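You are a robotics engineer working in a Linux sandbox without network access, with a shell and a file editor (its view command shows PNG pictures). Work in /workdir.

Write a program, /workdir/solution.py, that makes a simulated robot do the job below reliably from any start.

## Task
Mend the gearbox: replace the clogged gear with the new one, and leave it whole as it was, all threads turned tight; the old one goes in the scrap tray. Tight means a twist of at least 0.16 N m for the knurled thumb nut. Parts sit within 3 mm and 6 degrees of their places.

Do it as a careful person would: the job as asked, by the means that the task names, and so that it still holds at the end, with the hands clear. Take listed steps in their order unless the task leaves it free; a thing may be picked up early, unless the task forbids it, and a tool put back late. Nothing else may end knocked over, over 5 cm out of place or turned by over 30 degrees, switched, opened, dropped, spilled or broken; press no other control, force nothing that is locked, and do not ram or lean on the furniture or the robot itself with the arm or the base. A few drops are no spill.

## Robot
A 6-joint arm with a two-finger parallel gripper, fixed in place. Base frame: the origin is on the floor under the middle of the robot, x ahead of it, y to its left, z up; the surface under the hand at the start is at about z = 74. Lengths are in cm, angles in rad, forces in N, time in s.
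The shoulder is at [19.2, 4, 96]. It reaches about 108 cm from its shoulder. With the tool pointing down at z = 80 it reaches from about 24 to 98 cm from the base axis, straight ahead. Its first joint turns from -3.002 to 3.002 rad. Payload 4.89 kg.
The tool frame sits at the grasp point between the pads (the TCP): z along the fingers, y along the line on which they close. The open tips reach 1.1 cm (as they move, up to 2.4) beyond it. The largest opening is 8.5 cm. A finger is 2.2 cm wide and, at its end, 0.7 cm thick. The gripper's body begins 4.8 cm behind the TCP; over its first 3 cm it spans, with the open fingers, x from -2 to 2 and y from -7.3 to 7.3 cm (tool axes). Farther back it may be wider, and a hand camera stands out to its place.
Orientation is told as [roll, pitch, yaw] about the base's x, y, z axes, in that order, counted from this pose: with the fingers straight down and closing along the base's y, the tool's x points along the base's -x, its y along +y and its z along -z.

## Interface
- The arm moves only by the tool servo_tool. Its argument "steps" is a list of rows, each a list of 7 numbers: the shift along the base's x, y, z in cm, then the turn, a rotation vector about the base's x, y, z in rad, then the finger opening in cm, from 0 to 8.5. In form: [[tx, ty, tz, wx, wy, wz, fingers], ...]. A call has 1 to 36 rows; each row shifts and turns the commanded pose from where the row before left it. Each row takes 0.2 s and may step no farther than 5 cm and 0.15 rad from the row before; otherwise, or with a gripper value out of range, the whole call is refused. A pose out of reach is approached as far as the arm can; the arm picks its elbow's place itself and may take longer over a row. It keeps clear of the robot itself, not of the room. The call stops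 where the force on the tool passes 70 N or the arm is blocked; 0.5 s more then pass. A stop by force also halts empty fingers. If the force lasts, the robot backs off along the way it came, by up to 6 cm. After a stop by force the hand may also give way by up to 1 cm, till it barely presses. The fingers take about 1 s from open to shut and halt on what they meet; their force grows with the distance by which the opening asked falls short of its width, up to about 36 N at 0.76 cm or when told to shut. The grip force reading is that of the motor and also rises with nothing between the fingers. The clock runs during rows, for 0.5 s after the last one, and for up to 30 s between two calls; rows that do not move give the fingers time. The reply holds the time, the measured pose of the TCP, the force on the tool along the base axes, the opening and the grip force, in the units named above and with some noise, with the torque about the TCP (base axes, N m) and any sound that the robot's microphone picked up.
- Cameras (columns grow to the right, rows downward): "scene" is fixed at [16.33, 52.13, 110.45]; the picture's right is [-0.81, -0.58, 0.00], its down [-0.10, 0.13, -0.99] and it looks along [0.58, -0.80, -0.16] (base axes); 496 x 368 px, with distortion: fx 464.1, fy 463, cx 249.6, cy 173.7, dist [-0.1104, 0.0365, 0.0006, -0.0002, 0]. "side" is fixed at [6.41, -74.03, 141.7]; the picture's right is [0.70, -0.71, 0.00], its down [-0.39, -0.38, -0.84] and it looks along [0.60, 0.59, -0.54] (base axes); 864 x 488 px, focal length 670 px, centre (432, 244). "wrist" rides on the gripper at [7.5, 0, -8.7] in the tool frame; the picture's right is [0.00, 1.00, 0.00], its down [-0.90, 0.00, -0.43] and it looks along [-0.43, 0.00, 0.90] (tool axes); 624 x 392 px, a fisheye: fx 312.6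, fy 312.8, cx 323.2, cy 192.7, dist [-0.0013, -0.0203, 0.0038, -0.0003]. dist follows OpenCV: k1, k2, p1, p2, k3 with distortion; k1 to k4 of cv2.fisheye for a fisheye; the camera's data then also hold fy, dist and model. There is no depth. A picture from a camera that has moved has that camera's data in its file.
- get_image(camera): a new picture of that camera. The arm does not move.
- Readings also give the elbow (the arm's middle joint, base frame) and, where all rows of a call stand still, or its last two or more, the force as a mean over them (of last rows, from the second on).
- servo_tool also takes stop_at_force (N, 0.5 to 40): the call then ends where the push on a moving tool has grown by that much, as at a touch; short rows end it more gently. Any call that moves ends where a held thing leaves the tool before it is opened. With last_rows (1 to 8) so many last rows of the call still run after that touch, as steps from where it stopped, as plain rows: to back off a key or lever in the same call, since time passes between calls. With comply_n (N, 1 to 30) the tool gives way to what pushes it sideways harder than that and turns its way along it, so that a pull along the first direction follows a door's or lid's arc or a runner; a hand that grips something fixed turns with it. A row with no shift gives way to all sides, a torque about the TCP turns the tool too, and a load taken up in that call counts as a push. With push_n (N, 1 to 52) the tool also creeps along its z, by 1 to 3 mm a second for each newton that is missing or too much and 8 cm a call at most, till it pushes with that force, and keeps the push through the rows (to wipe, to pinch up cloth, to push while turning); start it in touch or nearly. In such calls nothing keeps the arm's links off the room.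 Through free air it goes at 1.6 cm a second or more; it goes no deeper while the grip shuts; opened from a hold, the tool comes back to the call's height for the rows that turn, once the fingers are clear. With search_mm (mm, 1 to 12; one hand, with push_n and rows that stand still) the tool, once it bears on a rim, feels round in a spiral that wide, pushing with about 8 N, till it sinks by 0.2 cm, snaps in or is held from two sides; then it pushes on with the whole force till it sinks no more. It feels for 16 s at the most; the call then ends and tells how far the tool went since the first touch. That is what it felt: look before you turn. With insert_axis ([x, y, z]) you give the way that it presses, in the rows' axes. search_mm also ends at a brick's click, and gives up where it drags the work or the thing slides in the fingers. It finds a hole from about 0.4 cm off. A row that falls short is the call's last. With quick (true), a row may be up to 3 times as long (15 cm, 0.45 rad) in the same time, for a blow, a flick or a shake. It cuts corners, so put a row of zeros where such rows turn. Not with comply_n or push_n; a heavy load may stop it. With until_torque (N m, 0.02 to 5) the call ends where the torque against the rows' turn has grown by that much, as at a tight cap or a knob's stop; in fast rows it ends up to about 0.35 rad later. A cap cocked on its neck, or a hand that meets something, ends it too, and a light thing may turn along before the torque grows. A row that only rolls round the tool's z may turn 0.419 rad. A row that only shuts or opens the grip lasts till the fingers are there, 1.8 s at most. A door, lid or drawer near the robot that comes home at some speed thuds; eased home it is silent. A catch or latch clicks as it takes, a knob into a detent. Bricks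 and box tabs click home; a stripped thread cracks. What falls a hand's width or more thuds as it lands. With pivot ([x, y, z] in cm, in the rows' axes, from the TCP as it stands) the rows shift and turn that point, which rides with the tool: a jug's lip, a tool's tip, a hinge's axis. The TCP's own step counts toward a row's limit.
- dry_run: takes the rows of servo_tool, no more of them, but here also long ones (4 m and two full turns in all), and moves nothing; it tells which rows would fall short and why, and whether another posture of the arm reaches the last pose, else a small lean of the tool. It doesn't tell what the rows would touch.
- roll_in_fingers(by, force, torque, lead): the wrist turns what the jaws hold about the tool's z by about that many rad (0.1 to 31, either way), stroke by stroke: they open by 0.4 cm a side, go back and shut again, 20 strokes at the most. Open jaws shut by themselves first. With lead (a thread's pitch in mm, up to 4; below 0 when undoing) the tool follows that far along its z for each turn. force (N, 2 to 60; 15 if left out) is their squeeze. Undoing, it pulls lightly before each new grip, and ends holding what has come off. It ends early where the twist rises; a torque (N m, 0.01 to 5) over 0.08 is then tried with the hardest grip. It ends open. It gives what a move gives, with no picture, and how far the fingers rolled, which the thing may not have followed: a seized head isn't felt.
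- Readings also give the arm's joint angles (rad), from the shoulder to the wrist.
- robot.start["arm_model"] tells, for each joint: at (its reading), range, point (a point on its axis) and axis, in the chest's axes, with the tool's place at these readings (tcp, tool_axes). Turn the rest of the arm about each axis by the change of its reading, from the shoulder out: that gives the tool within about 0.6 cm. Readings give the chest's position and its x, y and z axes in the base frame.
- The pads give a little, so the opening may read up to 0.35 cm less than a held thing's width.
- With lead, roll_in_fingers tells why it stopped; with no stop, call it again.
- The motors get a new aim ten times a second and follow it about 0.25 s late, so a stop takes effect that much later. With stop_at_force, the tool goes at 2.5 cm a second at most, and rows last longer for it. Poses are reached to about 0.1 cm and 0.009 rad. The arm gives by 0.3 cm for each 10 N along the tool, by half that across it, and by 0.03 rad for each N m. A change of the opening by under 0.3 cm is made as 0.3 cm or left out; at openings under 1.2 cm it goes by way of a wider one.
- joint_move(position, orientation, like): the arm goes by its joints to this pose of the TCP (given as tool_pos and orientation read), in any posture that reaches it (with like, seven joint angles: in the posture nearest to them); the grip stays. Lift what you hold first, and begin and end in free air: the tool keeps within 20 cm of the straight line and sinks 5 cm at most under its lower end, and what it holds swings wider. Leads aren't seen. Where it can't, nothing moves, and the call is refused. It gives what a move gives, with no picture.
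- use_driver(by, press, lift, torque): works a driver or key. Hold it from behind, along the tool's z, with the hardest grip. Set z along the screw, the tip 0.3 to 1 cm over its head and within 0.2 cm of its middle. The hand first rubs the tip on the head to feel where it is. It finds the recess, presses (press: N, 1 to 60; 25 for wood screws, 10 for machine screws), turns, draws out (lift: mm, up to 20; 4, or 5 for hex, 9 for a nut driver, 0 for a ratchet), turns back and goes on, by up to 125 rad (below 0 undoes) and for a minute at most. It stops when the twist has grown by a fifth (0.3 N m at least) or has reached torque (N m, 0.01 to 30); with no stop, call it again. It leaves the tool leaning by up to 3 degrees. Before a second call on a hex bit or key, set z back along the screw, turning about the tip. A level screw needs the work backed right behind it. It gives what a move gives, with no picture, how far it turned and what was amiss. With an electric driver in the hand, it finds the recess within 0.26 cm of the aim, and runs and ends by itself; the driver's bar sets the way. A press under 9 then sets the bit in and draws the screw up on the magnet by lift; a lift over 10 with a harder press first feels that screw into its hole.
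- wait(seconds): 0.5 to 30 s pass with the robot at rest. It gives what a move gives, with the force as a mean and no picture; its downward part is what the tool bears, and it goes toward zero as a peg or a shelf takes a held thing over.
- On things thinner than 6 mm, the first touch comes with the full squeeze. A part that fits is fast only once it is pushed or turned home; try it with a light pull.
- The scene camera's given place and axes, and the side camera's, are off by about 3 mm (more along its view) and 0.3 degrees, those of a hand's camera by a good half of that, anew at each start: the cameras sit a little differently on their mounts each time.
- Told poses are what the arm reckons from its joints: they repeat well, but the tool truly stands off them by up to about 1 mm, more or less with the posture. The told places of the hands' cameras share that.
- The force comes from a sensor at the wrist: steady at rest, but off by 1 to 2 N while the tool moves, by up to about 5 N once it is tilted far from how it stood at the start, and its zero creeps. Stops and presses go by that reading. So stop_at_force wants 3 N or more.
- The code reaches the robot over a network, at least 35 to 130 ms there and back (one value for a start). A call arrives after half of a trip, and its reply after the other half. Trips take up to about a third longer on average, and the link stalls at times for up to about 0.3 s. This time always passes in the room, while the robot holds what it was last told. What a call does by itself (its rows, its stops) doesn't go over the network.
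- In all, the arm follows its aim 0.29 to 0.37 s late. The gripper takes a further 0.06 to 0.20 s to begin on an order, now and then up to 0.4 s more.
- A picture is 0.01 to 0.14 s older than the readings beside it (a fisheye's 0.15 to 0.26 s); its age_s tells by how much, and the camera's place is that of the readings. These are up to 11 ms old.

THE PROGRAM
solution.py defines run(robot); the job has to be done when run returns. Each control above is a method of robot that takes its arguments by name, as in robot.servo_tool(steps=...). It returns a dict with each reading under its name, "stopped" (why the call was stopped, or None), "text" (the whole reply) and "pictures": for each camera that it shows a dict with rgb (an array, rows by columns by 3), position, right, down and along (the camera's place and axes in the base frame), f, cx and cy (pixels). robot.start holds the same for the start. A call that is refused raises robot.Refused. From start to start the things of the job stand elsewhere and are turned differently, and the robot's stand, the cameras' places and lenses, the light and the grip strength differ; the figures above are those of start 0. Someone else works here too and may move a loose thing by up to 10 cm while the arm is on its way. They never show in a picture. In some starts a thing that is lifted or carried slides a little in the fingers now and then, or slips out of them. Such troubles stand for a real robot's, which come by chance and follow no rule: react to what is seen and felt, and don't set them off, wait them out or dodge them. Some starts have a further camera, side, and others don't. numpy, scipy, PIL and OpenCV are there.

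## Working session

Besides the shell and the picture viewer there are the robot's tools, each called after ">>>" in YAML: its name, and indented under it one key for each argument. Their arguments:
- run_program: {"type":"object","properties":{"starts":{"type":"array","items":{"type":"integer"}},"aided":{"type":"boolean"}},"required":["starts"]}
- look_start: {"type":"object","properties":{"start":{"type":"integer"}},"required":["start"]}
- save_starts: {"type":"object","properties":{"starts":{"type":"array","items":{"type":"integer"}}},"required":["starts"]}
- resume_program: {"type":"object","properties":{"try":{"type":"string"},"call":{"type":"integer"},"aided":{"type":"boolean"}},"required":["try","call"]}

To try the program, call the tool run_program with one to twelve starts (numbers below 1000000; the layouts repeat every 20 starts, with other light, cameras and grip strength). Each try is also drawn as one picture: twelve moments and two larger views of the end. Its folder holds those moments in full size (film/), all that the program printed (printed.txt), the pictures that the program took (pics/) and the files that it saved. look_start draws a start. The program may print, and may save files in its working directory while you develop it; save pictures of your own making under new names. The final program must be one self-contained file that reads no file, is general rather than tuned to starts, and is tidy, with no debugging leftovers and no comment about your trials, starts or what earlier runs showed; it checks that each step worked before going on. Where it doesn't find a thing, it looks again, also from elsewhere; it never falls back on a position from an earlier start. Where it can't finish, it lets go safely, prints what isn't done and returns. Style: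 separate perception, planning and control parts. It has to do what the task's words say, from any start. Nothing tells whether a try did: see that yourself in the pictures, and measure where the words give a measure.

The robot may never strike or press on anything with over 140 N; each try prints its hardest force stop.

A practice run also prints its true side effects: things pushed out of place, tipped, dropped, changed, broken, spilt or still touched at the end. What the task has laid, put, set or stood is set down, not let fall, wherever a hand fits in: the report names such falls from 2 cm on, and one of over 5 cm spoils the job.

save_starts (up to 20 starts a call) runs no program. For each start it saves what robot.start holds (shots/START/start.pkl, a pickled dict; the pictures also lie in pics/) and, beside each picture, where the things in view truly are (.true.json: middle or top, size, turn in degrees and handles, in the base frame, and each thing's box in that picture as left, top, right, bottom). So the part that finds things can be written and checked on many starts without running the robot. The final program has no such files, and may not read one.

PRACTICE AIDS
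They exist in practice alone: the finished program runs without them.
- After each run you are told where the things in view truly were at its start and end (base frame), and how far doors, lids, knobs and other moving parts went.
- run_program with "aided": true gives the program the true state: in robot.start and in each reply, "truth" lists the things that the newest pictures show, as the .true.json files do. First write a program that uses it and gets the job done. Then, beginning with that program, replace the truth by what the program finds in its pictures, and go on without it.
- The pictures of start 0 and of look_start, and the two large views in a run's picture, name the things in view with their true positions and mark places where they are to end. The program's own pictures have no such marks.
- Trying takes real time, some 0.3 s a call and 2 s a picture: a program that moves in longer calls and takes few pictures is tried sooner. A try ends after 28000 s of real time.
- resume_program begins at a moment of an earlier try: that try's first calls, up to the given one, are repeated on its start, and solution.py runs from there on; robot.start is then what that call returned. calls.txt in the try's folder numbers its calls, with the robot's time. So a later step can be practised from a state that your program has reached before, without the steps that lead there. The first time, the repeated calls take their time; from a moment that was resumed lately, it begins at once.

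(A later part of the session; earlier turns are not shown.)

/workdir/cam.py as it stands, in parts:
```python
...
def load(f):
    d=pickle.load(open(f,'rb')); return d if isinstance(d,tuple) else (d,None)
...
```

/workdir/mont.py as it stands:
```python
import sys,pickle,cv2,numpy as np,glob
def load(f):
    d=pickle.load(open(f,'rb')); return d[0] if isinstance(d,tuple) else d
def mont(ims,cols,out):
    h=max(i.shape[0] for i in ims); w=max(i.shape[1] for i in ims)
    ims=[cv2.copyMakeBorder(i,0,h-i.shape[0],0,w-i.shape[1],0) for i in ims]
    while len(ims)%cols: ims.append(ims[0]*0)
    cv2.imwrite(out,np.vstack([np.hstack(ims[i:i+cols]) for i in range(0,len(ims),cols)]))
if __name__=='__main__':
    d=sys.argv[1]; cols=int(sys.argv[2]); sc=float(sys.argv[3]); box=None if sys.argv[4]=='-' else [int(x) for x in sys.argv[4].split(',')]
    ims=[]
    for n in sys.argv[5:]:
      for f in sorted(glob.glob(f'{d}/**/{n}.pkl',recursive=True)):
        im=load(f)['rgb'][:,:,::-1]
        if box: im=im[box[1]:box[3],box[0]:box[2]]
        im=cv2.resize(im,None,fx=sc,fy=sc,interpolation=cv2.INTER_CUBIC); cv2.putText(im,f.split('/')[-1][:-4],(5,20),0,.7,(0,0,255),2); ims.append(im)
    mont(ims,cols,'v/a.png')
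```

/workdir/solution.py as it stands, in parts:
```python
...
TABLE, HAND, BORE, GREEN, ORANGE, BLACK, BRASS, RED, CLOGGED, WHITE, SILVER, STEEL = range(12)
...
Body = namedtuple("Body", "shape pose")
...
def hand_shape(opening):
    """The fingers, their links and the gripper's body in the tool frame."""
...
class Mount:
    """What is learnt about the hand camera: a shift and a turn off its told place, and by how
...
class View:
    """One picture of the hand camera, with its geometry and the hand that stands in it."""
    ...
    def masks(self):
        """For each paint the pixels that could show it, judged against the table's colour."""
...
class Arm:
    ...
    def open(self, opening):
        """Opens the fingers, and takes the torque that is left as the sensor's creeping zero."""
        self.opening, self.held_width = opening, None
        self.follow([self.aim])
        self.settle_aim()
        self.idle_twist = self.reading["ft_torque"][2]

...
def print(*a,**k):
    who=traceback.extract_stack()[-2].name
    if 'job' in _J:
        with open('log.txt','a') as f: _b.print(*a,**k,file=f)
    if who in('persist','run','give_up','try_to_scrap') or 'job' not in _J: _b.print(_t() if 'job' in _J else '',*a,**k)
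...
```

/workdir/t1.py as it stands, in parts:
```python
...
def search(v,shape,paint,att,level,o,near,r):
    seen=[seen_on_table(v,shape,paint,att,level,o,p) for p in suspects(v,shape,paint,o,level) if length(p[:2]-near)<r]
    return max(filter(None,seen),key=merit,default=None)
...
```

>>> run_program:
  starts: [433,429,319,305,500,501,502,503]
  aided: true

```text
start 433: the program ran to its end; ended at 852 s after 427 calls; force stops 0; side effects: none; picture: runs/058_start433/film.png
truly, at the start (base frame, cm): new gear middle [75.2, -14.2, 74.7], turned -58.0 degrees; filament guide middle [68.0, -5.7, 80.7], turned -90.0 degrees; large reduction gear middle [68.0, -5.0, 82.4], turned -90.0 degrees; gear cover middle [68.0, -5.0, 82.6], turned -90.0 degrees; bracket fan middle [68.0, -5.0, 84.4], turned -90.0 degrees; knurled thumb nut middle [63.8, -5.0, 85.2], turned -90.0 degrees; knurled thumb nut middle [72.2, -5.0, 85.2], turned -90.0 degrees; scrap tray top [74.0, -35.0, 74.4], turned -90.0 degrees; scrap tray middle [74.0, -35.0, 75.5], turned -90.0 degrees
truly, at the end (base frame, cm): new gear middle [68.0, -5.0, 80.5], turned 14.0 degrees; filament guide middle [67.9, -5.7, 80.7], turned -90.0 degrees; large reduction gear middle [68.0, -5.0, 82.4], turned -90.0 degrees; gear cover middle [68.0, -5.0, 82.6], turned -90.0 degrees; bracket fan middle [68.0, -5.0, 84.4], turned -90.0 degrees; knurled thumb nut middle [63.8, -5.0, 85.2], turned -4.0 degrees; knurled thumb nut middle [72.2, -5.0, 85.2], turned -11.0 degrees; clogged gear middle [74.0, -34.9, 75.1], turned -150.0 degrees; scrap tray top [74.0, -35.0, 74.4], turned -90.0 degrees; scrap tray middle [74.0, -35.0, 75.5], turned -90.0 degrees
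[374.9] take off the filament guide: it slipped out of the fingers
[379.8] take off the filament guide: it lies on its seat
[394.5] take off the filament guide: it slipped out of the fingers
[399.1] take off the filament guide: it lies on its seat
[851.5] The gearbox is mended.

start 429: the program ran to its end; ended at 970 s after 485 calls; force stops 0; side effects: none; picture: runs/058_start429/film.png
truly, at the start (base frame, cm): new gear middle [45.0, -9.5, 74.7], turned 93.0 degrees; filament guide middle [63.0, -15.7, 80.7], turned -90.0 degrees; large reduction gear middle [63.0, -15.0, 82.4], turned -90.0 degrees; gear cover middle [63.0, -15.0, 82.6], turned -90.0 degrees; bracket fan middle [63.0, -15.0, 84.4], turned -90.0 degrees; knurled thumb nut middle [58.8, -15.0, 85.2], turned -90.0 degrees; knurled thumb nut middle [67.2, -15.0, 85.2], turned -90.0 degrees; scrap tray top [69.0, -45.0, 74.4], turned -90.0 degrees; scrap tray middle [69.0, -45.0, 75.5], turned -90.0 degrees
truly, at the end (base frame, cm): new gear middle [63.0, -15.0, 80.5], turned 155.0 degrees; filament guide middle [63.0, -15.7, 80.7], turned -90.0 degrees; large reduction gear middle [63.0, -15.0, 82.4], turned -90.0 degrees; gear cover middle [63.0, -15.0, 82.6], turned -90.0 degrees; bracket fan middle [63.0, -15.0, 84.4], turned -90.0 degrees; knurled thumb nut middle [58.8, -14.9, 85.2], turned -2.0 degrees; knurled thumb nut middle [67.2, -15.0, 85.2], turned 1.0 degrees; clogged gear middle [69.0, -45.0, 75.1], turned -150.0 degrees; scrap tray top [69.0, -45.0, 74.4], turned -90.0 degrees; scrap tray middle [69.0, -45.0, 75.5], turned -90.0 degrees; leaflet middle [95.9, -22.5, 87.3], turned -76.0 degrees
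[687.5] fit the gear cover: it didn't go on
[970.0] The gearbox is mended.

start 319: the program ran to its end; ended at 854 s after 412 calls; force stops 0; side effects: none; picture: runs/058_start319/film.png
truly, at the start (base frame, cm): new gear middle [52.2, -17.1, 74.7], turned -123.0 degrees; filament guide middle [63.0, -10.7, 80.7], turned -90.0 degrees; large reduction gear middle [63.0, -10.0, 82.4], turned -90.0 degrees; gear cover middle [63.0, -10.0, 82.6], turned -90.0 degrees; bracket fan middle [63.0, -10.0, 84.4], turned -90.0 degrees; knurled thumb nut middle [58.8, -10.0, 85.2], turned -90.0 degrees; knurled thumb nut middle [67.2, -10.0, 85.2], turned -90.0 degrees; scrap tray top [69.0, -40.0, 74.4], turned -90.0 degrees
truly, at the end (base frame, cm): new gear middle [63.0, -10.0, 80.5], turned -61.0 degrees; filament guide middle [63.0, -10.7, 80.7], turned -90.0 degrees; large reduction gear middle [63.0, -10.0, 82.4], turned -89.0 degrees; gear cover middle [63.1, -10.0, 82.6], turned -90.0 degrees; bracket fan middle [63.0, -9.9, 84.4], turned -90.0 degrees; knurled thumb nut middle [58.8, -10.0, 85.2], turned 1.0 degrees; knurled thumb nut middle [67.2, -10.0, 85.2], turned 5.0 degrees; clogged gear middle [69.0, -40.0, 75.1], turned -150.0 degrees; scrap tray top [69.0, -40.0, 74.4], turned -90.0 degrees; scrap tray middle [69.0, -40.0, 75.5], turned -90.0 degrees
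[853.8] The gearbox is mended.

start 305: the program ran to its end; ended at 802 s after 409 calls; force stops 0; side effects: none; picture: runs/058_start305/film.png
truly, at the start (base frame, cm): new gear middle [61.5, -27.3, 74.7], turned 172.0 degrees; filament guide middle [63.0, -15.7, 80.7], turned -90.0 degrees; large reduction gear middle [63.0, -15.0, 82.4], turned -90.0 degrees; gear cover middle [63.0, -15.0, 82.6], turned -90.0 degrees; bracket fan middle [63.0, -15.0, 84.4], turned -90.0 degrees; knurled thumb nut middle [58.8, -15.0, 85.2], turned -90.0 degrees; knurled thumb nut middle [67.2, -15.0, 85.2], turned -90.0 degrees; scrap tray top [69.0, -45.0, 74.4], turned -90.0 degrees
truly, at the end (base frame, cm): new gear middle [63.0, -14.9, 80.5], turned -126.0 degrees; filament guide middle [63.1, -15.7, 80.7], turned -90.0 degrees; large reduction gear middle [63.0, -15.0, 82.4], turned -90.0 degrees; gear cover middle [63.1, -15.0, 82.6], turned -90.0 degrees; bracket fan middle [63.0, -15.0, 84.4], turned -90.0 degrees; knurled thumb nut middle [58.8, -15.0, 85.2], turned -4.0 degrees; knurled thumb nut middle [67.2, -15.0, 85.2], turned -105.0 degrees; clogged gear middle [69.0, -44.9, 75.1], turned -150.0 degrees; scrap tray top [69.0, -45.0, 74.4], turned -90.0 degrees; scrap tray middle [69.0, -45.0, 75.5], turned -90.0 degrees; leaflet middle [87.2, -22.2, 87.3], turned -94.0 degrees
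[802.4] The gearbox is mended.

start 500: the program ran to its end; ended at 832 s after 415 calls; force stops 0; side effects: none; picture: runs/058_start500/film.png
truly, at the start (base frame, cm): new gear middle [63.8, -30.4, 74.7], turned 106.0 degrees; filament guide middle [63.0, -15.7, 80.7], turned -90.0 degrees; large reduction gear middle [63.0, -15.0, 82.4], turned -90.0 degrees; gear cover middle [63.0, -15.0, 82.6], turned -90.0 degrees; bracket fan middle [63.0, -15.0, 84.4], turned -90.0 degrees; knurled thumb nut middle [58.8, -15.0, 85.2], turned -90.0 degrees; knurled thumb nut middle [67.2, -15.0, 85.2], turned -90.0 degrees; clogged gear middle [63.0, -15.0, 80.5], turned -90.0 degrees; scrap tray top [69.0, -45.0, 74.4], turned -90.0 degrees
truly, at the end (base frame, cm): new gear middle [63.0, -15.0, 80.5], turned 168.0 degrees; filament guide middle [63.0, -15.7, 80.7], turned -90.0 degrees; large reduction gear middle [63.0, -15.0, 82.4], turned -90.0 degrees; gear cover middle [63.1, -15.0, 82.6], turned -90.0 degrees; bracket fan middle [63.0, -15.0, 84.4], turned -90.0 degrees; knurled thumb nut middle [58.8, -14.9, 85.2], turned -7.0 degrees; knurled thumb nut middle [67.2, -14.9, 85.2], turned -6.0 degrees; clogged gear middle [69.1, -45.0, 75.1], turned -150.0 degrees; scrap tray top [69.0, -45.0, 74.4], turned -90.0 degrees; scrap tray middle [69.0, -45.0, 75.5], turned -90.0 degrees
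[481.6] fit the filament guide: the fingers shut to 0.0 cm instead of 2.8 cm
[832.4] The gearbox is mended.

start 501: the program ran to its end; ended at 879 s after 409 calls; force stops 0; side effects: none; picture: runs/058_start501/film.png
truly, at the start (base frame, cm): new gear middle [66.8, -17.1, 74.7], turned -135.0 degrees; filament guide middle [58.0, -10.7, 80.7], turned -90.0 degrees; large reduction gear middle [58.0, -10.0, 82.4], turned -90.0 degrees; gear cover middle [58.0, -10.0, 82.6], turned -90.0 degrees; bracket fan middle [58.0, -10.0, 84.4], turned -90.0 degrees; knurled thumb nut middle [53.8, -10.0, 85.2], turned -90.0 degrees; knurled thumb nut middle [62.2, -10.0, 85.2], turned -90.0 degrees; scrap tray top [64.0, -40.0, 74.4], turned -90.0 degrees; leaflet middle [81.6, -6.4, 87.3], turned -86.0 degrees
truly, at the end (base frame, cm): new gear middle [58.0, -10.0, 80.5], turned -64.0 degrees; filament guide middle [57.9, -10.7, 80.7], turned -90.0 degrees; large reduction gear middle [58.0, -10.0, 82.4], turned -90.0 degrees; gear cover middle [58.0, -10.0, 82.6], turned -90.0 degrees; bracket fan middle [58.1, -10.0, 84.4], turned -90.0 degrees; knurled thumb nut middle [53.8, -10.0, 85.2], turned -161.0 degrees; knurled thumb nut middle [62.2, -10.0, 85.2], turned -1.0 degrees; clogged gear middle [64.0, -40.0, 75.1], turned -150.0 degrees; scrap tray top [64.0, -40.0, 74.4], turned -90.0 degrees; scrap tray middle [64.0, -40.0, 75.5], turned -90.0 degrees; leaflet middle [81.6, -6.4, 87.3], turned -86.0 degrees
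[397.3] take off the filament guide: it slipped out of the fingers
[878.8] The gearbox is mended.

start 502: the program ran to its end; ended at 34 s after 12 calls; force stops 0; side effects: none; picture: runs/058_start502/film.png
truly, at the start (base frame, cm): new gear middle [79.8, -3.4, 74.7], turned 88.0 degrees; filament guide middle [63.0, -10.7, 80.7], turned -90.0 degrees; large reduction gear middle [63.0, -10.0, 82.4], turned -90.0 degrees; gear cover middle [63.0, -10.0, 82.6], turned -90.0 degrees; bracket fan middle [63.0, -10.0, 84.4], turned -90.0 degrees; knurled thumb nut middle [58.8, -10.0, 85.2], turned -90.0 degrees; knurled thumb nut middle [67.2, -10.0, 85.2], turned -90.0 degrees; clogged gear middle [63.0, -10.0, 80.5], turned -90.0 degrees; scrap tray top [69.0, -40.0, 74.4], turned -90.0 degrees
truly, at the end (base frame, cm): new gear middle [79.8, -3.4, 74.7], turned 88.0 degrees; filament guide middle [63.0, -10.7, 80.7], turned -90.0 degrees; large reduction gear middle [63.0, -10.0, 82.4], turned -90.0 degrees; gear cover middle [63.0, -10.0, 82.6], turned -90.0 degrees; bracket fan middle [63.0, -10.0, 84.4], turned -90.0 degrees; knurled thumb nut middle [58.8, -10.0, 85.2], turned -90.0 degrees; knurled thumb nut middle [67.2, -10.0, 85.2], turned -90.0 degrees; clogged gear middle [63.0, -10.0, 80.5], turned -90.0 degrees; scrap tray top [69.0, -40.0, 74.4], turned -90.0 degrees; leaflet middle [93.9, -16.4, 87.3], turned -94.0 degrees; scrap tray middle [69.0, -40.0, 75.5], turned -90.0 degrees
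[34.0] Stopped: there is no free spot on the table. Not done: find the things, take off the second thumb nut, take off the first thumb nut, take off the fan bracket, take off the gear cover, take off the large gear, take off the filament guide, scrap the clogged gear, fit the new gear, fit the filament guide, fit the large gear, fit the gear cover, fit the fan bracket, fit the first thumb nut, fit the second thumb nut, see that the clogged gear is in the tray.

start 503: the program ran to its end; ended at 841 s after 400 calls; force stops 0; side effects: none; picture: runs/058_start503/film.png
truly, at the start (base frame, cm): new gear middle [62.0, -40.8, 74.7], turned -75.0 degrees; filament guide middle [53.0, -20.7, 80.7], turned -90.0 degrees; large reduction gear middle [53.0, -20.0, 82.4], turned -90.0 degrees; gear cover middle [53.0, -20.0, 82.6], turned -90.0 degrees; bracket fan middle [53.0, -20.0, 84.4], turned -90.0 degrees; knurled thumb nut middle [48.8, -20.0, 85.2], turned -90.0 degrees; knurled thumb nut middle [57.2, -20.0, 85.2], turned -90.0 degrees; scrap tray top [59.0, -50.0, 74.4], turned -90.0 degrees
truly, at the end (base frame, cm): new gear middle [53.0, -20.0, 80.5], turned 66.0 degrees; filament guide middle [53.0, -20.8, 80.7], turned -90.0 degrees; large reduction gear middle [53.0, -20.0, 82.4], turned -90.0 degrees; gear cover middle [53.0, -20.0, 82.6], turned -90.0 degrees; bracket fan middle [53.0, -20.0, 84.4], turned -90.0 degrees; knurled thumb nut middle [48.8, -19.9, 85.2], turned -62.0 degrees; knurled thumb nut middle [57.2, -19.9, 85.2], turned -58.0 degrees; clogged gear middle [59.1, -50.0, 75.1], turned -150.0 degrees; scrap tray top [59.0, -50.0, 74.4], turned -90.0 degrees; scrap tray middle [59.0, -50.0, 75.5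], turned -90.0 degrees
[840.8] The gearbox is mended.
```

```bash
cd /workdir && cat runs/058_start502/log.txt | cut -c1-200 | head; cat dev.py; cat > /tmp/m.py <<'EOF'
import pickle,numpy as np,cv2
ims=[];
for i in range(1,6):
    p,st=pickle.load(open(f'runs/058_start502/p{i:03d}.pkl','rb')); ims.append(np.asarray(p['rgb']))
from solution import *
ms=[]
for i,im in enumerate(ims,1):
    p,st=pickle.load(open(f'runs/058_start502/p{i:03d}.pkl','rb'))
    v=View(p,Mount(),Body(hand_shape(8.5),st['tool']))
    ms.append(np.dstack([v.masks[TABLE]*255]*3).astype(np.uint8))
    print(i,(im[...,1]>=250).mean().round(2),np.median(im.reshape(-1,3),0))
a=np.vstack([np.hstack(ims[0:3]),np.hstack(ms[0:3])])
cv2.imwrite('/tmp/m.png',cv2.resize(a,None,fx=.65,fy=.65,interpolation=cv2.INTER_AREA)[...,::-1])
EOF
python3 /tmp/m.py
```

```text
[0.0] == s01 find the things
[28.9] gearbox True [62.966 -9.983 74.16 ] yaw 0.001 tilt 0.001 [ 0.051 -0.113 -0.218 -0.002  0.001  0.    -0.032]
Stopped: there is no free spot on the table. Not done: find the things, take off the second thumb nut, take off the first thumb nut, take off the fan bracket, take off the gear cover, take off the lar
import pickle,glob,os,sys,time
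for f in sorted(glob.glob('/workdir/src/[a-c]*.py')): exec(compile(open(f).read(),f,'exec'))
from mont import mont
np.set_printoptions(precision=3,suppress=True,linewidth=170)
CAM=np.eye(4); CAM[:3]=np.array([[0,1,0],[-.9023,0,-.4311],[-.4311,0,.9023],[7.5,0,-8.7]]).T
def PV(p,mount=None,w=8.5):
    v=View(p,mount or Mount(),None); v.hand=Body(hand_shape(w),v.told@inverse(CAM)); v.raw=np.asarray(p['rgb']); return v
def LV(f,mount=None,w=8.5):
    p,r=pickle.load(open(f,'rb')); v=PV(p,mount,w); v.reading=r; v.name=f; return v
def desc(T): return f'{T[:3,3]} yaw {yaw_of(T):.3f} tilt {tilt_of(T):.3f}'
def overlay(v,bodies,others=(),s=3,box=None,pad=15,size=None):
    im=cv2.resize(v.raw[:,:,::-1].astype(np.uint8),None,fx=s,fy=s,interpolation=cv2.INTER_CUBIC); allp=[]
    for i,b in enumerate(bodies):
        c=visible_contour(v,b,[x for j,x in enumerate(bodies) if j!=i]+list(others))
        allp.append(np.clip(v.project(transform(b.pose,b.shape.skeleton)),0,(623,391)))
        if not len(c.points): continue
        o,w,_=nearest_edges(v,c,2.5)
        for p,oo,ww in zip(c.pixels,o,w):
            cv2.circle(im,tuple(np.round(((p+.5)*s-.5)*4).astype(int)),5,(255,0,255) if abs(oo)<1.3 and ww>.15 else (0,255,255),-1,shift=2)
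    if box is None and allp:
        a=np.vstack(allp); box=[*np.maximum(a.min(0)-pad,0).astype(int),*(a.max(0)+pad).astype(int)]
    if box is not None: im=im[box[1]*s:box[3]*s,box[0]*s:box[2]*s]
    if size:
        sc=size/max(im.shape[:2]); im=cv2.resize(im,None,fx=sc,fy=sc)
    return np.ascontiguousarray(im)
def maskim(v):
    im=np.zeros(v.raw.shape,np.uint8)
    for p,c in [(TABLE,(255,220,200)),(SILVER,(150,150,150)),(BLACK,(60,60,60)),(GREEN,(0,160,0)),(CLOGGED,(40,60,120)),(BRASS,(0,220,220)),(ORANGE,(0,130,255)),(RED,(0,0,255))]: im[v.masks[p]]=c
    return im
def restore(f):
    p,st=pickle.load(open(f,'rb')); s=Scene(); s.frame,s.level=st['frame'],st['level']
    s.map.bare=np.unpackbits(st['bare'])[:s.map.bare.size].reshape(s.map.bare.shape).astype(bool)
    s.map.ever_bare=np.unpackbits(st['ever'])[:s.map.bare.size].reshape(s.map.bare.shape).astype(bool); s.map.skyline=s.map.bound_heights()
    for q in s.parts:
        vars(q).update(st['parts'][q.name])
        if q.name==st['held']: s.held=q
    if s.frame is not None and s.tray.pose is not None and os.environ.get('FIXTRAY'):
        T=level_pose(*(s.frame[:2,3]+(6,-30)),s.level)
        if length((s.tray.pose-T)[:2,3])<1.4: s.tray.pose=T
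    s.grasp=st['grasp'] and Grasp(*st['grasp']); m=Mount(); m.error=st['mount']; v=None
    if p is not None:
        v=View(p,m,Body(hand_shape(round(st['width'],1)),st['tool']),[s.held.at(st['tool']@s.grasp.grip)] if s.held else []); v.raw=np.asarray(p['rgb'])
    return s,v,st
def mapim(s,k=3):
    im=np.dstack([s.map.bare*200]*3).astype(np.uint8); im=cv2.resize(im,None,fx=k,fy=k,interpolation=cv2.INTER_NEAREST)
    for b in s.bodies():
        q=((transform(b.pose,b.shape.skeleton)[:,:2]-s.map.cells[0,0])/s.map.CELL*k+k/2).astype(int); im[q[:,0],q[:,1]]=(0,0,255)
    return np.ascontiguousarray(im[::-1,::-1])
 1 0.7 [255. 255. 254.]
 2 0.7 [254. 255. 254.]
 3 0.64 [254. 254. 254.]
 4 0.67 [254. 255. 255.]
 5 0.7 [255. 255. 255.]
```

View /tmp/m.png

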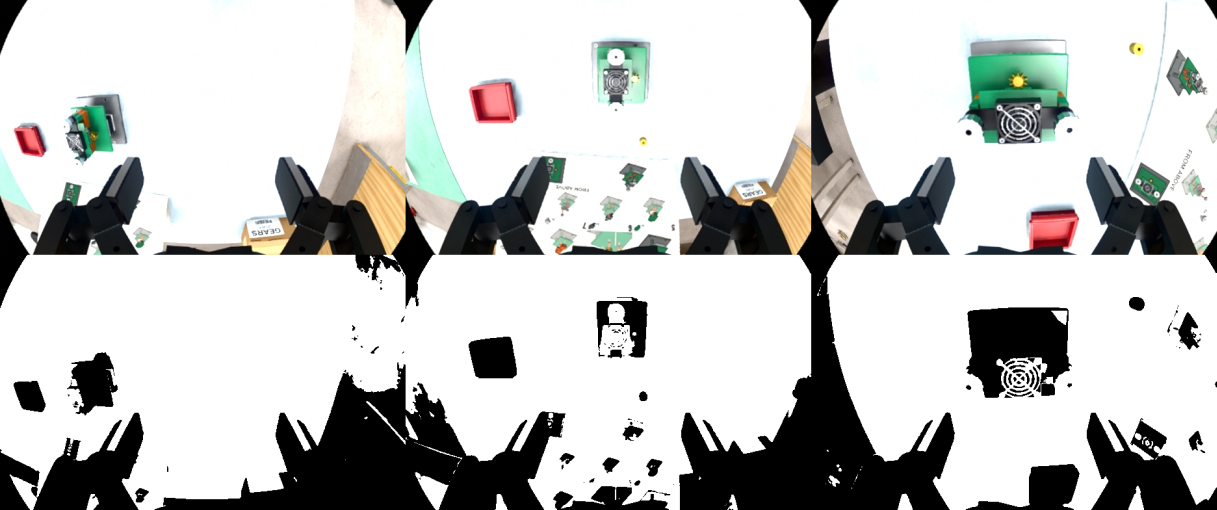

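```bash
cd /workdir && cp /tmp/final_b.py solution.py && cat > /tmp/ex.py <<'EOF'
import glob,re,cv2,numpy as np,sys
seen={}
for f in sorted(glob.glob('runs/*/pics/000_wrist.png')+glob.glob('shots/*/pics/000_wrist.png')):
    n=int(re.search(r'(?:start|shots/)(\d+)',f).group(1))
    if n in seen: continue
    im=cv2.imread(f)[...,::-1].astype(np.float32); b=im.mean(2)
    t=np.median(im[b>0.6*np.percentile(b,90)],axis=0)
    g=cv2.GaussianBlur(b,(0,0),1.2); noise=np.median(np.abs(b-g)[b>0.6*np.percentile(b,90)])
    e=np.hypot(cv2.Sobel(b,-1,1,0),cv2.Sobel(b,-1,0,1)); e2=np.hypot(cv2.Sobel(g,-1,1,0),cv2.Sobel(g,-1,0,1))
    seen[n]=(n,(im[...,1]>=250).mean(),*t,noise,np.percentile(e,99.7)/np.percentile(e2,99.7))
a=np.array(list(seen.values())); np.set_printoptions(suppress=True,precision=2,linewidth=150); np.save('/tmp/ex.npy',a)
print(len(a),'starts; columns: start, saturated share, table rgb, noise, sharpness')
print('brightest');print(a[np.argsort(-a[:,1])][:int(sys.argv[1])])
print('darkest');print(a[np.argsort(a[:,3])][:4])
print('noisiest');print(a[np.argsort(-a[:,5]/a[:,3])][:3])
print('blurriest');print(a[np.argsort(a[:,6])][:3])
c=np.log(a[:,2]/a[:,4]); print('warm');print(a[np.argsort(-c)][:3]); print('cold');print(a[np.argsort(c)][:3])
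EOF
python3 /tmp/ex.py 10
```

```text
136 starts; columns: start, saturated share, table rgb, noise, sharpness
brightest
[[502.     0.68 255.   255.   255.     0.27   1.6 ]
 [ 77.     0.57 247.   254.   246.     0.6    1.49]
 [315.     0.44 237.   253.   254.     0.89   1.5 ]
 [  0.     0.44 233.   254.   254.     0.41   1.4 ]
 [121.     0.38 228.   249.   248.     1.12   1.32]
 [ 50.     0.34 225.   250.   255.     0.49   1.54]
 [ 85.     0.12 231.   231.   220.     0.72   1.55]
 [ 12.     0.09 213.   232.   244.     0.72   1.5 ]
 [ 18.     0.07 223.   238.   249.     1.1    1.51]
 [ 73.     0.03 222.   232.   241.     1.42   1.66]]
darkest
[[307.     0.   142.   161.   169.     0.93   1.5 ]
 [216.     0.   148.   162.   167.     0.65   1.49]
 [  6.     0.   164.   166.   170.     1.21   1.65]
 [ 44.     0.   164.   168.   165.     0.92   1.67]]
noisiest
[[312.     0.   165.   172.   168.     1.5    1.56]
 [105.     0.   174.   191.   192.     1.45   1.54]
 [ 11.     0.   187.   192.   193.     1.45   1.61]]
blurriest
[[ 65.     0.   194.   217.   221.     0.92   1.27]
 [ 48.     0.   180.   199.   218.     0.83   1.3 ]
 [ 97.     0.   211.   230.   241.     0.6    1.3 ]]
warm
[[323.     0.   225.   220.   200.     1.22   1.46]
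 [ 85.     0.12 231.   231.   220.     0.72   1.55]
 [ 15.     0.   193.   195.   187.     0.87   1.59]]
cold
[[ 95.     0.   159.   194.   216.     1.29   1.48]
 [ 62.     0.   167.   203.   221.     0.51   1.32]
 [ 30.     0.01 187.   220.   239.     1.12   1.36]]
```

>>> save_starts:
  starts: [600,601,602,603,604,605,606,607,608,609,610,611,612,613,614,615,616,617,618,619]

```text
shots/600: start.pkl, pics/000_scene.true.json, pics/000_wrist.true.json, pics/000_side.true.json
shots/601: start.pkl, pics/000_scene.true.json, pics/000_wrist.true.json, pics/000_side.true.json
shots/602: start.pkl, pics/000_scene.true.json, pics/000_wrist.true.json, pics/000_side.true.json
shots/603: start.pkl, pics/000_scene.true.json, pics/000_wrist.true.json, pics/000_side.true.json
shots/604: start.pkl, pics/000_scene.true.json, pics/000_wrist.true.json, pics/000_side.true.json
shots/605: start.pkl, pics/000_scene.true.json, pics/000_wrist.true.json, pics/000_side.true.json
shots/606: start.pkl, pics/000_scene.true.json, pics/000_wrist.true.json, pics/000_side.true.json
shots/607: start.pkl, pics/000_scene.true.json, pics/000_wrist.true.json, pics/000_side.true.json
shots/608: start.pkl, pics/000_scene.true.json, pics/000_wrist.true.json, pics/000_side.true.json
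shots/609: start.pkl, pics/000_scene.true.json, pics/000_wrist.true.json, pics/000_side.true.json
shots/610: start.pkl, pics/000_scene.true.json, pics/000_wrist.true.json, pics/000_side.true.json
shots/611: start.pkl, pics/000_scene.true.json, pics/000_wrist.true.json, pics/000_side.true.json
shots/612: start.pkl, pics/000_scene.true.json, pics/000_wrist.true.json, pics/000_side.true.json
shots/613: start.pkl, pics/000_scene.true.json, pics/000_wrist.true.json, pics/000_side.true.json
shots/614: start.pkl, pics/000_scene.true.json, pics/000_wrist.true.json, pics/000_side.true.json
shots/615: start.pkl, pics/000_scene.true.json, pics/000_wrist.true.json, pics/000_side.true.json
shots/616: start.pkl, pics/000_scene.true.json, pics/000_wrist.true.json, pics/000_side.true.json
shots/617: start.pkl, pics/000_scene.true.json, pics/000_wrist.true.json, pics/000_side.true.json
shots/618: start.pkl, pics/000_scene.true.json, pics/000_wrist.true.json, pics/000_side.true.json
shots/619: start.pkl, pics/000_scene.true.json, pics/000_wrist.true.json, pics/000_side.true.json
```

>>> save_starts:
  starts: [620,621,622,623,624,625,626,627,628,629,630,631,632,633,634,635,636,637,638,639]

```text
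shots/620: start.pkl, pics/000_scene.true.json, pics/000_wrist.true.json, pics/000_side.true.json
shots/621: start.pkl, pics/000_scene.true.json, pics/000_wrist.true.json, pics/000_side.true.json
shots/622: start.pkl, pics/000_scene.true.json, pics/000_wrist.true.json, pics/000_side.true.json
shots/623: start.pkl, pics/000_scene.true.json, pics/000_wrist.true.json, pics/000_side.true.json
shots/624: start.pkl, pics/000_scene.true.json, pics/000_wrist.true.json, pics/000_side.true.json
shots/625: start.pkl, pics/000_scene.true.json, pics/000_wrist.true.json, pics/000_side.true.json
shots/626: start.pkl, pics/000_scene.true.json, pics/000_wrist.true.json, pics/000_side.true.json
shots/627: start.pkl, pics/000_scene.true.json, pics/000_wrist.true.json, pics/000_side.true.json
shots/628: start.pkl, pics/000_scene.true.json, pics/000_wrist.true.json, pics/000_side.true.json
shots/629: start.pkl, pics/000_scene.true.json, pics/000_wrist.true.json, pics/000_side.true.json
shots/630: start.pkl, pics/000_scene.true.json, pics/000_wrist.true.json, pics/000_side.true.json
shots/631: start.pkl, pics/000_scene.true.json, pics/000_wrist.true.json, pics/000_side.true.json
shots/632: start.pkl, pics/000_scene.true.json, pics/000_wrist.true.json, pics/000_side.true.json
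shots/633: start.pkl, pics/000_scene.true.json, pics/000_wrist.true.json, pics/000_side.true.json
shots/634: start.pkl, pics/000_scene.true.json, pics/000_wrist.true.json, pics/000_side.true.json
shots/635: start.pkl, pics/000_scene.true.json, pics/000_wrist.true.json, pics/000_side.true.json
shots/636: start.pkl, pics/000_scene.true.json, pics/000_wrist.true.json, pics/000_side.true.json
shots/637: start.pkl, pics/000_scene.true.json, pics/000_wrist.true.json, pics/000_side.true.json
shots/638: start.pkl, pics/000_scene.true.json, pics/000_wrist.true.json, pics/000_side.true.json
shots/639: start.pkl, pics/000_scene.true.json, pics/000_wrist.true.json, pics/000_side.true.json
```

>>> save_starts:
  starts: [640,641,642,643,644,645,646,647,648,649,650,651,652,653,654,655,656,657,658,659]

```text
shots/640: start.pkl, pics/000_scene.true.json, pics/000_wrist.true.json, pics/000_side.true.json
shots/641: start.pkl, pics/000_scene.true.json, pics/000_wrist.true.json, pics/000_side.true.json
shots/642: start.pkl, pics/000_scene.true.json, pics/000_wrist.true.json, pics/000_side.true.json
shots/643: start.pkl, pics/000_scene.true.json, pics/000_wrist.true.json, pics/000_side.true.json
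shots/644: start.pkl, pics/000_scene.true.json, pics/000_wrist.true.json, pics/000_side.true.json
shots/645: start.pkl, pics/000_scene.true.json, pics/000_wrist.true.json, pics/000_side.true.json
shots/646: start.pkl, pics/000_scene.true.json, pics/000_wrist.true.json, pics/000_side.true.json
shots/647: start.pkl, pics/000_scene.true.json, pics/000_wrist.true.json, pics/000_side.true.json
shots/648: start.pkl, pics/000_scene.true.json, pics/000_wrist.true.json, pics/000_side.true.json
shots/649: start.pkl, pics/000_scene.true.json, pics/000_wrist.true.json, pics/000_side.true.json
shots/650: start.pkl, pics/000_scene.true.json, pics/000_wrist.true.json, pics/000_side.true.json
shots/651: start.pkl, pics/000_scene.true.json, pics/000_wrist.true.json, pics/000_side.true.json
shots/652: start.pkl, pics/000_scene.true.json, pics/000_wrist.true.json, pics/000_side.true.json
shots/653: start.pkl, pics/000_scene.true.json, pics/000_wrist.true.json, pics/000_side.true.json
shots/654: start.pkl, pics/000_scene.true.json, pics/000_wrist.true.json, pics/000_side.true.json
shots/655: start.pkl, pics/000_scene.true.json, pics/000_wrist.true.json, pics/000_side.true.json
shots/656: start.pkl, pics/000_scene.true.json, pics/000_wrist.true.json, pics/000_side.true.json
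shots/657: start.pkl, pics/000_scene.true.json, pics/000_wrist.true.json, pics/000_side.true.json
shots/658: start.pkl, pics/000_scene.true.json, pics/000_wrist.true.json, pics/000_side.true.json
shots/659: start.pkl, pics/000_scene.true.json, pics/000_wrist.true.json, pics/000_side.true.json
```

>>> save_starts:
  starts: [660,661,662,663,664,665,666,667,668,669,670,671,672,673,674,675,676,677,678,679]

```text
shots/660: start.pkl, pics/000_scene.true.json, pics/000_wrist.true.json, pics/000_side.true.json
shots/661: start.pkl, pics/000_scene.true.json, pics/000_wrist.true.json, pics/000_side.true.json
shots/662: start.pkl, pics/000_scene.true.json, pics/000_wrist.true.json, pics/000_side.true.json
shots/663: start.pkl, pics/000_scene.true.json, pics/000_wrist.true.json, pics/000_side.true.json
shots/664: start.pkl, pics/000_scene.true.json, pics/000_wrist.true.json, pics/000_side.true.json
shots/665: start.pkl, pics/000_scene.true.json, pics/000_wrist.true.json, pics/000_side.true.json
shots/666: start.pkl, pics/000_scene.true.json, pics/000_wrist.true.json, pics/000_side.true.json
shots/667: start.pkl, pics/000_scene.true.json, pics/000_wrist.true.json, pics/000_side.true.json
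shots/668: start.pkl, pics/000_scene.true.json, pics/000_wrist.true.json, pics/000_side.true.json
shots/669: start.pkl, pics/000_scene.true.json, pics/000_wrist.true.json, pics/000_side.true.json
shots/670: start.pkl, pics/000_scene.true.json, pics/000_wrist.true.json, pics/000_side.true.json
shots/671: start.pkl, pics/000_scene.true.json, pics/000_wrist.true.json, pics/000_side.true.json
shots/672: start.pkl, pics/000_scene.true.json, pics/000_wrist.true.json, pics/000_side.true.json
shots/673: start.pkl, pics/000_scene.true.json, pics/000_wrist.true.json, pics/000_side.true.json
shots/674: start.pkl, pics/000_scene.true.json, pics/000_wrist.true.json, pics/000_side.true.json
shots/675: start.pkl, pics/000_scene.true.json, pics/000_wrist.true.json, pics/000_side.true.json
shots/676: start.pkl, pics/000_scene.true.json, pics/000_wrist.true.json, pics/000_side.true.json
shots/677: start.pkl, pics/000_scene.true.json, pics/000_wrist.true.json, pics/000_side.true.json
shots/678: start.pkl, pics/000_scene.true.json, pics/000_wrist.true.json, pics/000_side.true.json
shots/679: start.pkl, pics/000_scene.true.json, pics/000_wrist.true.json, pics/000_side.true.json
```

>>> save_starts:
  starts: [680,681,682,683,684,685,686,687,688,689,690,691,692,693,694,695,696,697,698,699]

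```text
shots/680: start.pkl, pics/000_scene.true.json, pics/000_wrist.true.json, pics/000_side.true.json
shots/681: start.pkl, pics/000_scene.true.json, pics/000_wrist.true.json, pics/000_side.true.json
shots/682: start.pkl, pics/000_scene.true.json, pics/000_wrist.true.json, pics/000_side.true.json
shots/683: start.pkl, pics/000_scene.true.json, pics/000_wrist.true.json, pics/000_side.true.json
shots/684: start.pkl, pics/000_scene.true.json, pics/000_wrist.true.json, pics/000_side.true.json
shots/685: start.pkl, pics/000_scene.true.json, pics/000_wrist.true.json, pics/000_side.true.json
shots/686: start.pkl, pics/000_scene.true.json, pics/000_wrist.true.json, pics/000_side.true.json
shots/687: start.pkl, pics/000_scene.true.json, pics/000_wrist.true.json, pics/000_side.true.json
shots/688: start.pkl, pics/000_scene.true.json, pics/000_wrist.true.json, pics/000_side.true.json
shots/689: start.pkl, pics/000_scene.true.json, pics/000_wrist.true.json, pics/000_side.true.json
shots/690: start.pkl, pics/000_scene.true.json, pics/000_wrist.true.json, pics/000_side.true.json
shots/691: start.pkl, pics/000_scene.true.json, pics/000_wrist.true.json, pics/000_side.true.json
shots/692: start.pkl, pics/000_scene.true.json, pics/000_wrist.true.json, pics/000_side.true.json
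shots/693: start.pkl, pics/000_scene.true.json, pics/000_wrist.true.json, pics/000_side.true.json
shots/694: start.pkl, pics/000_scene.true.json, pics/000_wrist.true.json, pics/000_side.true.json
shots/695: start.pkl, pics/000_scene.true.json, pics/000_wrist.true.json, pics/000_side.true.json
shots/696: start.pkl, pics/000_scene.true.json, pics/000_wrist.true.json, pics/000_side.true.json
shots/697: start.pkl, pics/000_scene.true.json, pics/000_wrist.true.json, pics/000_side.true.json
shots/698: start.pkl, pics/000_scene.true.json, pics/000_wrist.true.json, pics/000_side.true.json
shots/699: start.pkl, pics/000_scene.true.json, pics/000_wrist.true.json, pics/000_side.true.json
```

>>> save_starts:
  starts: [700,701,702,703,704,705,706,707,708,709,710,711,712,713,714,715,716,717,718,719]

```text
shots/700: start.pkl, pics/000_scene.true.json, pics/000_wrist.true.json, pics/000_side.true.json
shots/701: start.pkl, pics/000_scene.true.json, pics/000_wrist.true.json, pics/000_side.true.json
shots/702: start.pkl, pics/000_scene.true.json, pics/000_wrist.true.json, pics/000_side.true.json
shots/703: start.pkl, pics/000_scene.true.json, pics/000_wrist.true.json, pics/000_side.true.json
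shots/704: start.pkl, pics/000_scene.true.json, pics/000_wrist.true.json, pics/000_side.true.json
shots/705: start.pkl, pics/000_scene.true.json, pics/000_wrist.true.json, pics/000_side.true.json
shots/706: start.pkl, pics/000_scene.true.json, pics/000_wrist.true.json, pics/000_side.true.json
shots/707: start.pkl, pics/000_scene.true.json, pics/000_wrist.true.json, pics/000_side.true.json
shots/708: start.pkl, pics/000_scene.true.json, pics/000_wrist.true.json, pics/000_side.true.json
shots/709: start.pkl, pics/000_scene.true.json, pics/000_wrist.true.json, pics/000_side.true.json
shots/710: start.pkl, pics/000_scene.true.json, pics/000_wrist.true.json, pics/000_side.true.json
shots/711: start.pkl, pics/000_scene.true.json, pics/000_wrist.true.json, pics/000_side.true.json
shots/712: start.pkl, pics/000_scene.true.json, pics/000_wrist.true.json, pics/000_side.true.json
shots/713: start.pkl, pics/000_scene.true.json, pics/000_wrist.true.json, pics/000_side.true.json
shots/714: start.pkl, pics/000_scene.true.json, pics/000_wrist.true.json, pics/000_side.true.json
shots/715: start.pkl, pics/000_scene.true.json, pics/000_wrist.true.json, pics/000_side.true.json
shots/716: start.pkl, pics/000_scene.true.json, pics/000_wrist.true.json, pics/000_side.true.json
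shots/717: start.pkl, pics/000_scene.true.json, pics/000_wrist.true.json, pics/000_side.true.json
shots/718: start.pkl, pics/000_scene.true.json, pics/000_wrist.true.json, pics/000_side.true.json
shots/719: start.pkl, pics/000_scene.true.json, pics/000_wrist.true.json, pics/000_side.true.json
```

>>> save_starts:
  starts: [720,721,722,723,724,725,726,727,728,729,730,731,732,733,734,735,736,737,738,739]

```text
shots/720: start.pkl, pics/000_scene.true.json, pics/000_wrist.true.json, pics/000_side.true.json
shots/721: start.pkl, pics/000_scene.true.json, pics/000_wrist.true.json, pics/000_side.true.json
shots/722: start.pkl, pics/000_scene.true.json, pics/000_wrist.true.json, pics/000_side.true.json
shots/723: start.pkl, pics/000_scene.true.json, pics/000_wrist.true.json, pics/000_side.true.json
shots/724: start.pkl, pics/000_scene.true.json, pics/000_wrist.true.json, pics/000_side.true.json
shots/725: start.pkl, pics/000_scene.true.json, pics/000_wrist.true.json, pics/000_side.true.json
shots/726: start.pkl, pics/000_scene.true.json, pics/000_wrist.true.json, pics/000_side.true.json
shots/727: start.pkl, pics/000_scene.true.json, pics/000_wrist.true.json, pics/000_side.true.json
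shots/728: start.pkl, pics/000_scene.true.json, pics/000_wrist.true.json, pics/000_side.true.json
shots/729: start.pkl, pics/000_scene.true.json, pics/000_wrist.true.json, pics/000_side.true.json
shots/730: start.pkl, pics/000_scene.true.json, pics/000_wrist.true.json, pics/000_side.true.json
shots/731: start.pkl, pics/000_scene.true.json, pics/000_wrist.true.json, pics/000_side.true.json
shots/732: start.pkl, pics/000_scene.true.json, pics/000_wrist.true.json, pics/000_side.true.json
shots/733: start.pkl, pics/000_scene.true.json, pics/000_wrist.true.json, pics/000_side.true.json
shots/734: start.pkl, pics/000_scene.true.json, pics/000_wrist.true.json, pics/000_side.true.json
shots/735: start.pkl, pics/000_scene.true.json, pics/000_wrist.true.json, pics/000_side.true.json
shots/736: start.pkl, pics/000_scene.true.json, pics/000_wrist.true.json, pics/000_side.true.json
shots/737: start.pkl, pics/000_scene.true.json, pics/000_wrist.true.json, pics/000_side.true.json
shots/738: start.pkl, pics/000_scene.true.json, pics/000_wrist.true.json, pics/000_side.true.json
shots/739: start.pkl, pics/000_scene.true.json, pics/000_wrist.true.json, pics/000_side.true.json
```

>>> save_starts:
  starts: [740,741,742,743,744,745,746,747,748,749,750,751,752,753,754,755,756,757,758,759]

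```text
shots/740: start.pkl, pics/000_scene.true.json, pics/000_wrist.true.json, pics/000_side.true.json
shots/741: start.pkl, pics/000_scene.true.json, pics/000_wrist.true.json, pics/000_side.true.json
shots/742: start.pkl, pics/000_scene.true.json, pics/000_wrist.true.json, pics/000_side.true.json
shots/743: start.pkl, pics/000_scene.true.json, pics/000_wrist.true.json, pics/000_side.true.json
shots/744: start.pkl, pics/000_scene.true.json, pics/000_wrist.true.json, pics/000_side.true.json
shots/745: start.pkl, pics/000_scene.true.json, pics/000_wrist.true.json, pics/000_side.true.json
shots/746: start.pkl, pics/000_scene.true.json, pics/000_wrist.true.json, pics/000_side.true.json
shots/747: start.pkl, pics/000_scene.true.json, pics/000_wrist.true.json, pics/000_side.true.json
shots/748: start.pkl, pics/000_scene.true.json, pics/000_wrist.true.json, pics/000_side.true.json
shots/749: start.pkl, pics/000_scene.true.json, pics/000_wrist.true.json, pics/000_side.true.json
shots/750: start.pkl, pics/000_scene.true.json, pics/000_wrist.true.json, pics/000_side.true.json
shots/751: start.pkl, pics/000_scene.true.json, pics/000_wrist.true.json, pics/000_side.true.json
shots/752: start.pkl, pics/000_scene.true.json, pics/000_wrist.true.json, pics/000_side.true.json
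shots/753: start.pkl, pics/000_scene.true.json, pics/000_wrist.true.json, pics/000_side.true.json
shots/754: start.pkl, pics/000_scene.true.json, pics/000_wrist.true.json, pics/000_side.true.json
shots/755: start.pkl, pics/000_scene.true.json, pics/000_wrist.true.json, pics/000_side.true.json
shots/756: start.pkl, pics/000_scene.true.json, pics/000_wrist.true.json, pics/000_side.true.json
shots/757: start.pkl, pics/000_scene.true.json, pics/000_wrist.true.json, pics/000_side.true.json
shots/758: start.pkl, pics/000_scene.true.json, pics/000_wrist.true.json, pics/000_side.true.json
shots/759: start.pkl, pics/000_scene.true.json, pics/000_wrist.true.json, pics/000_side.true.json
```

```bash
cd /workdir && python3 /tmp/ex.py 16
```

```text
296 starts; columns: start, saturated share, table rgb, noise, sharpness
brightest
[[502.     0.68 255.   255.   255.     0.27   1.6 ]
 [ 77.     0.57 247.   254.   246.     0.6    1.49]
 [315.     0.44 237.   253.   254.     0.89   1.5 ]
 [  0.     0.44 233.   254.   254.     0.41   1.4 ]
 [121.     0.38 228.   249.   248.     1.12   1.32]
 [ 50.     0.34 225.   250.   255.     0.49   1.54]
 [723.     0.3  254.   247.   231.     1.12   1.5 ]
 [641.     0.23 252.   242.   228.     0.89   1.59]
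 [624.     0.14 236.   243.   245.     1.3    1.4 ]
 [653.     0.12 215.   233.   240.     1.     1.63]
 [ 85.     0.12 231.   231.   220.     0.72   1.55]
 [ 12.     0.09 213.   232.   244.     0.72   1.5 ]
 [ 18.     0.07 223.   238.   249.     1.1    1.51]
 [620.     0.07 223.   235.   242.     1.38   1.48]
 [ 73.     0.03 222.   232.   241.     1.42   1.66]
 [648.     0.03 202.   231.   242.     0.55   1.39]]
darkest
[[663.     0.   128.   140.   141.     1.25   1.56]
 [730.     0.   154.   160.   145.     1.34   1.7 ]
 [307.     0.   142.   161.   169.     0.93   1.5 ]
 [216.     0.   148.   162.   167.     0.65   1.49]]
noisiest
[[663.     0.   128.   140.   141.     1.25   1.56]
 [312.     0.   165.   172.   168.     1.5    1.56]
 [730.     0.   154.   160.   145.     1.34   1.7 ]]
blurriest
[[ 65.     0.   194.   217.   221.     0.92   1.27]
 [634.     0.   198.   221.   238.     1.31   1.27]
 [745.     0.   184.   192.   185.     0.45   1.28]]
warm
[[683.     0.   190.   195.   162.     1.24   1.73]
 [323.     0.   225.   220.   200.     1.22   1.46]
 [641.     0.23 252.   242.   228.     0.89   1.59]]
cold
[[ 95.     0.   159.   194.   216.     1.29   1.48]
 [ 62.     0.   167.   203.   221.     0.51   1.32]
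 [ 30.     0.01 187.   220.   239.     1.12   1.36]]
```

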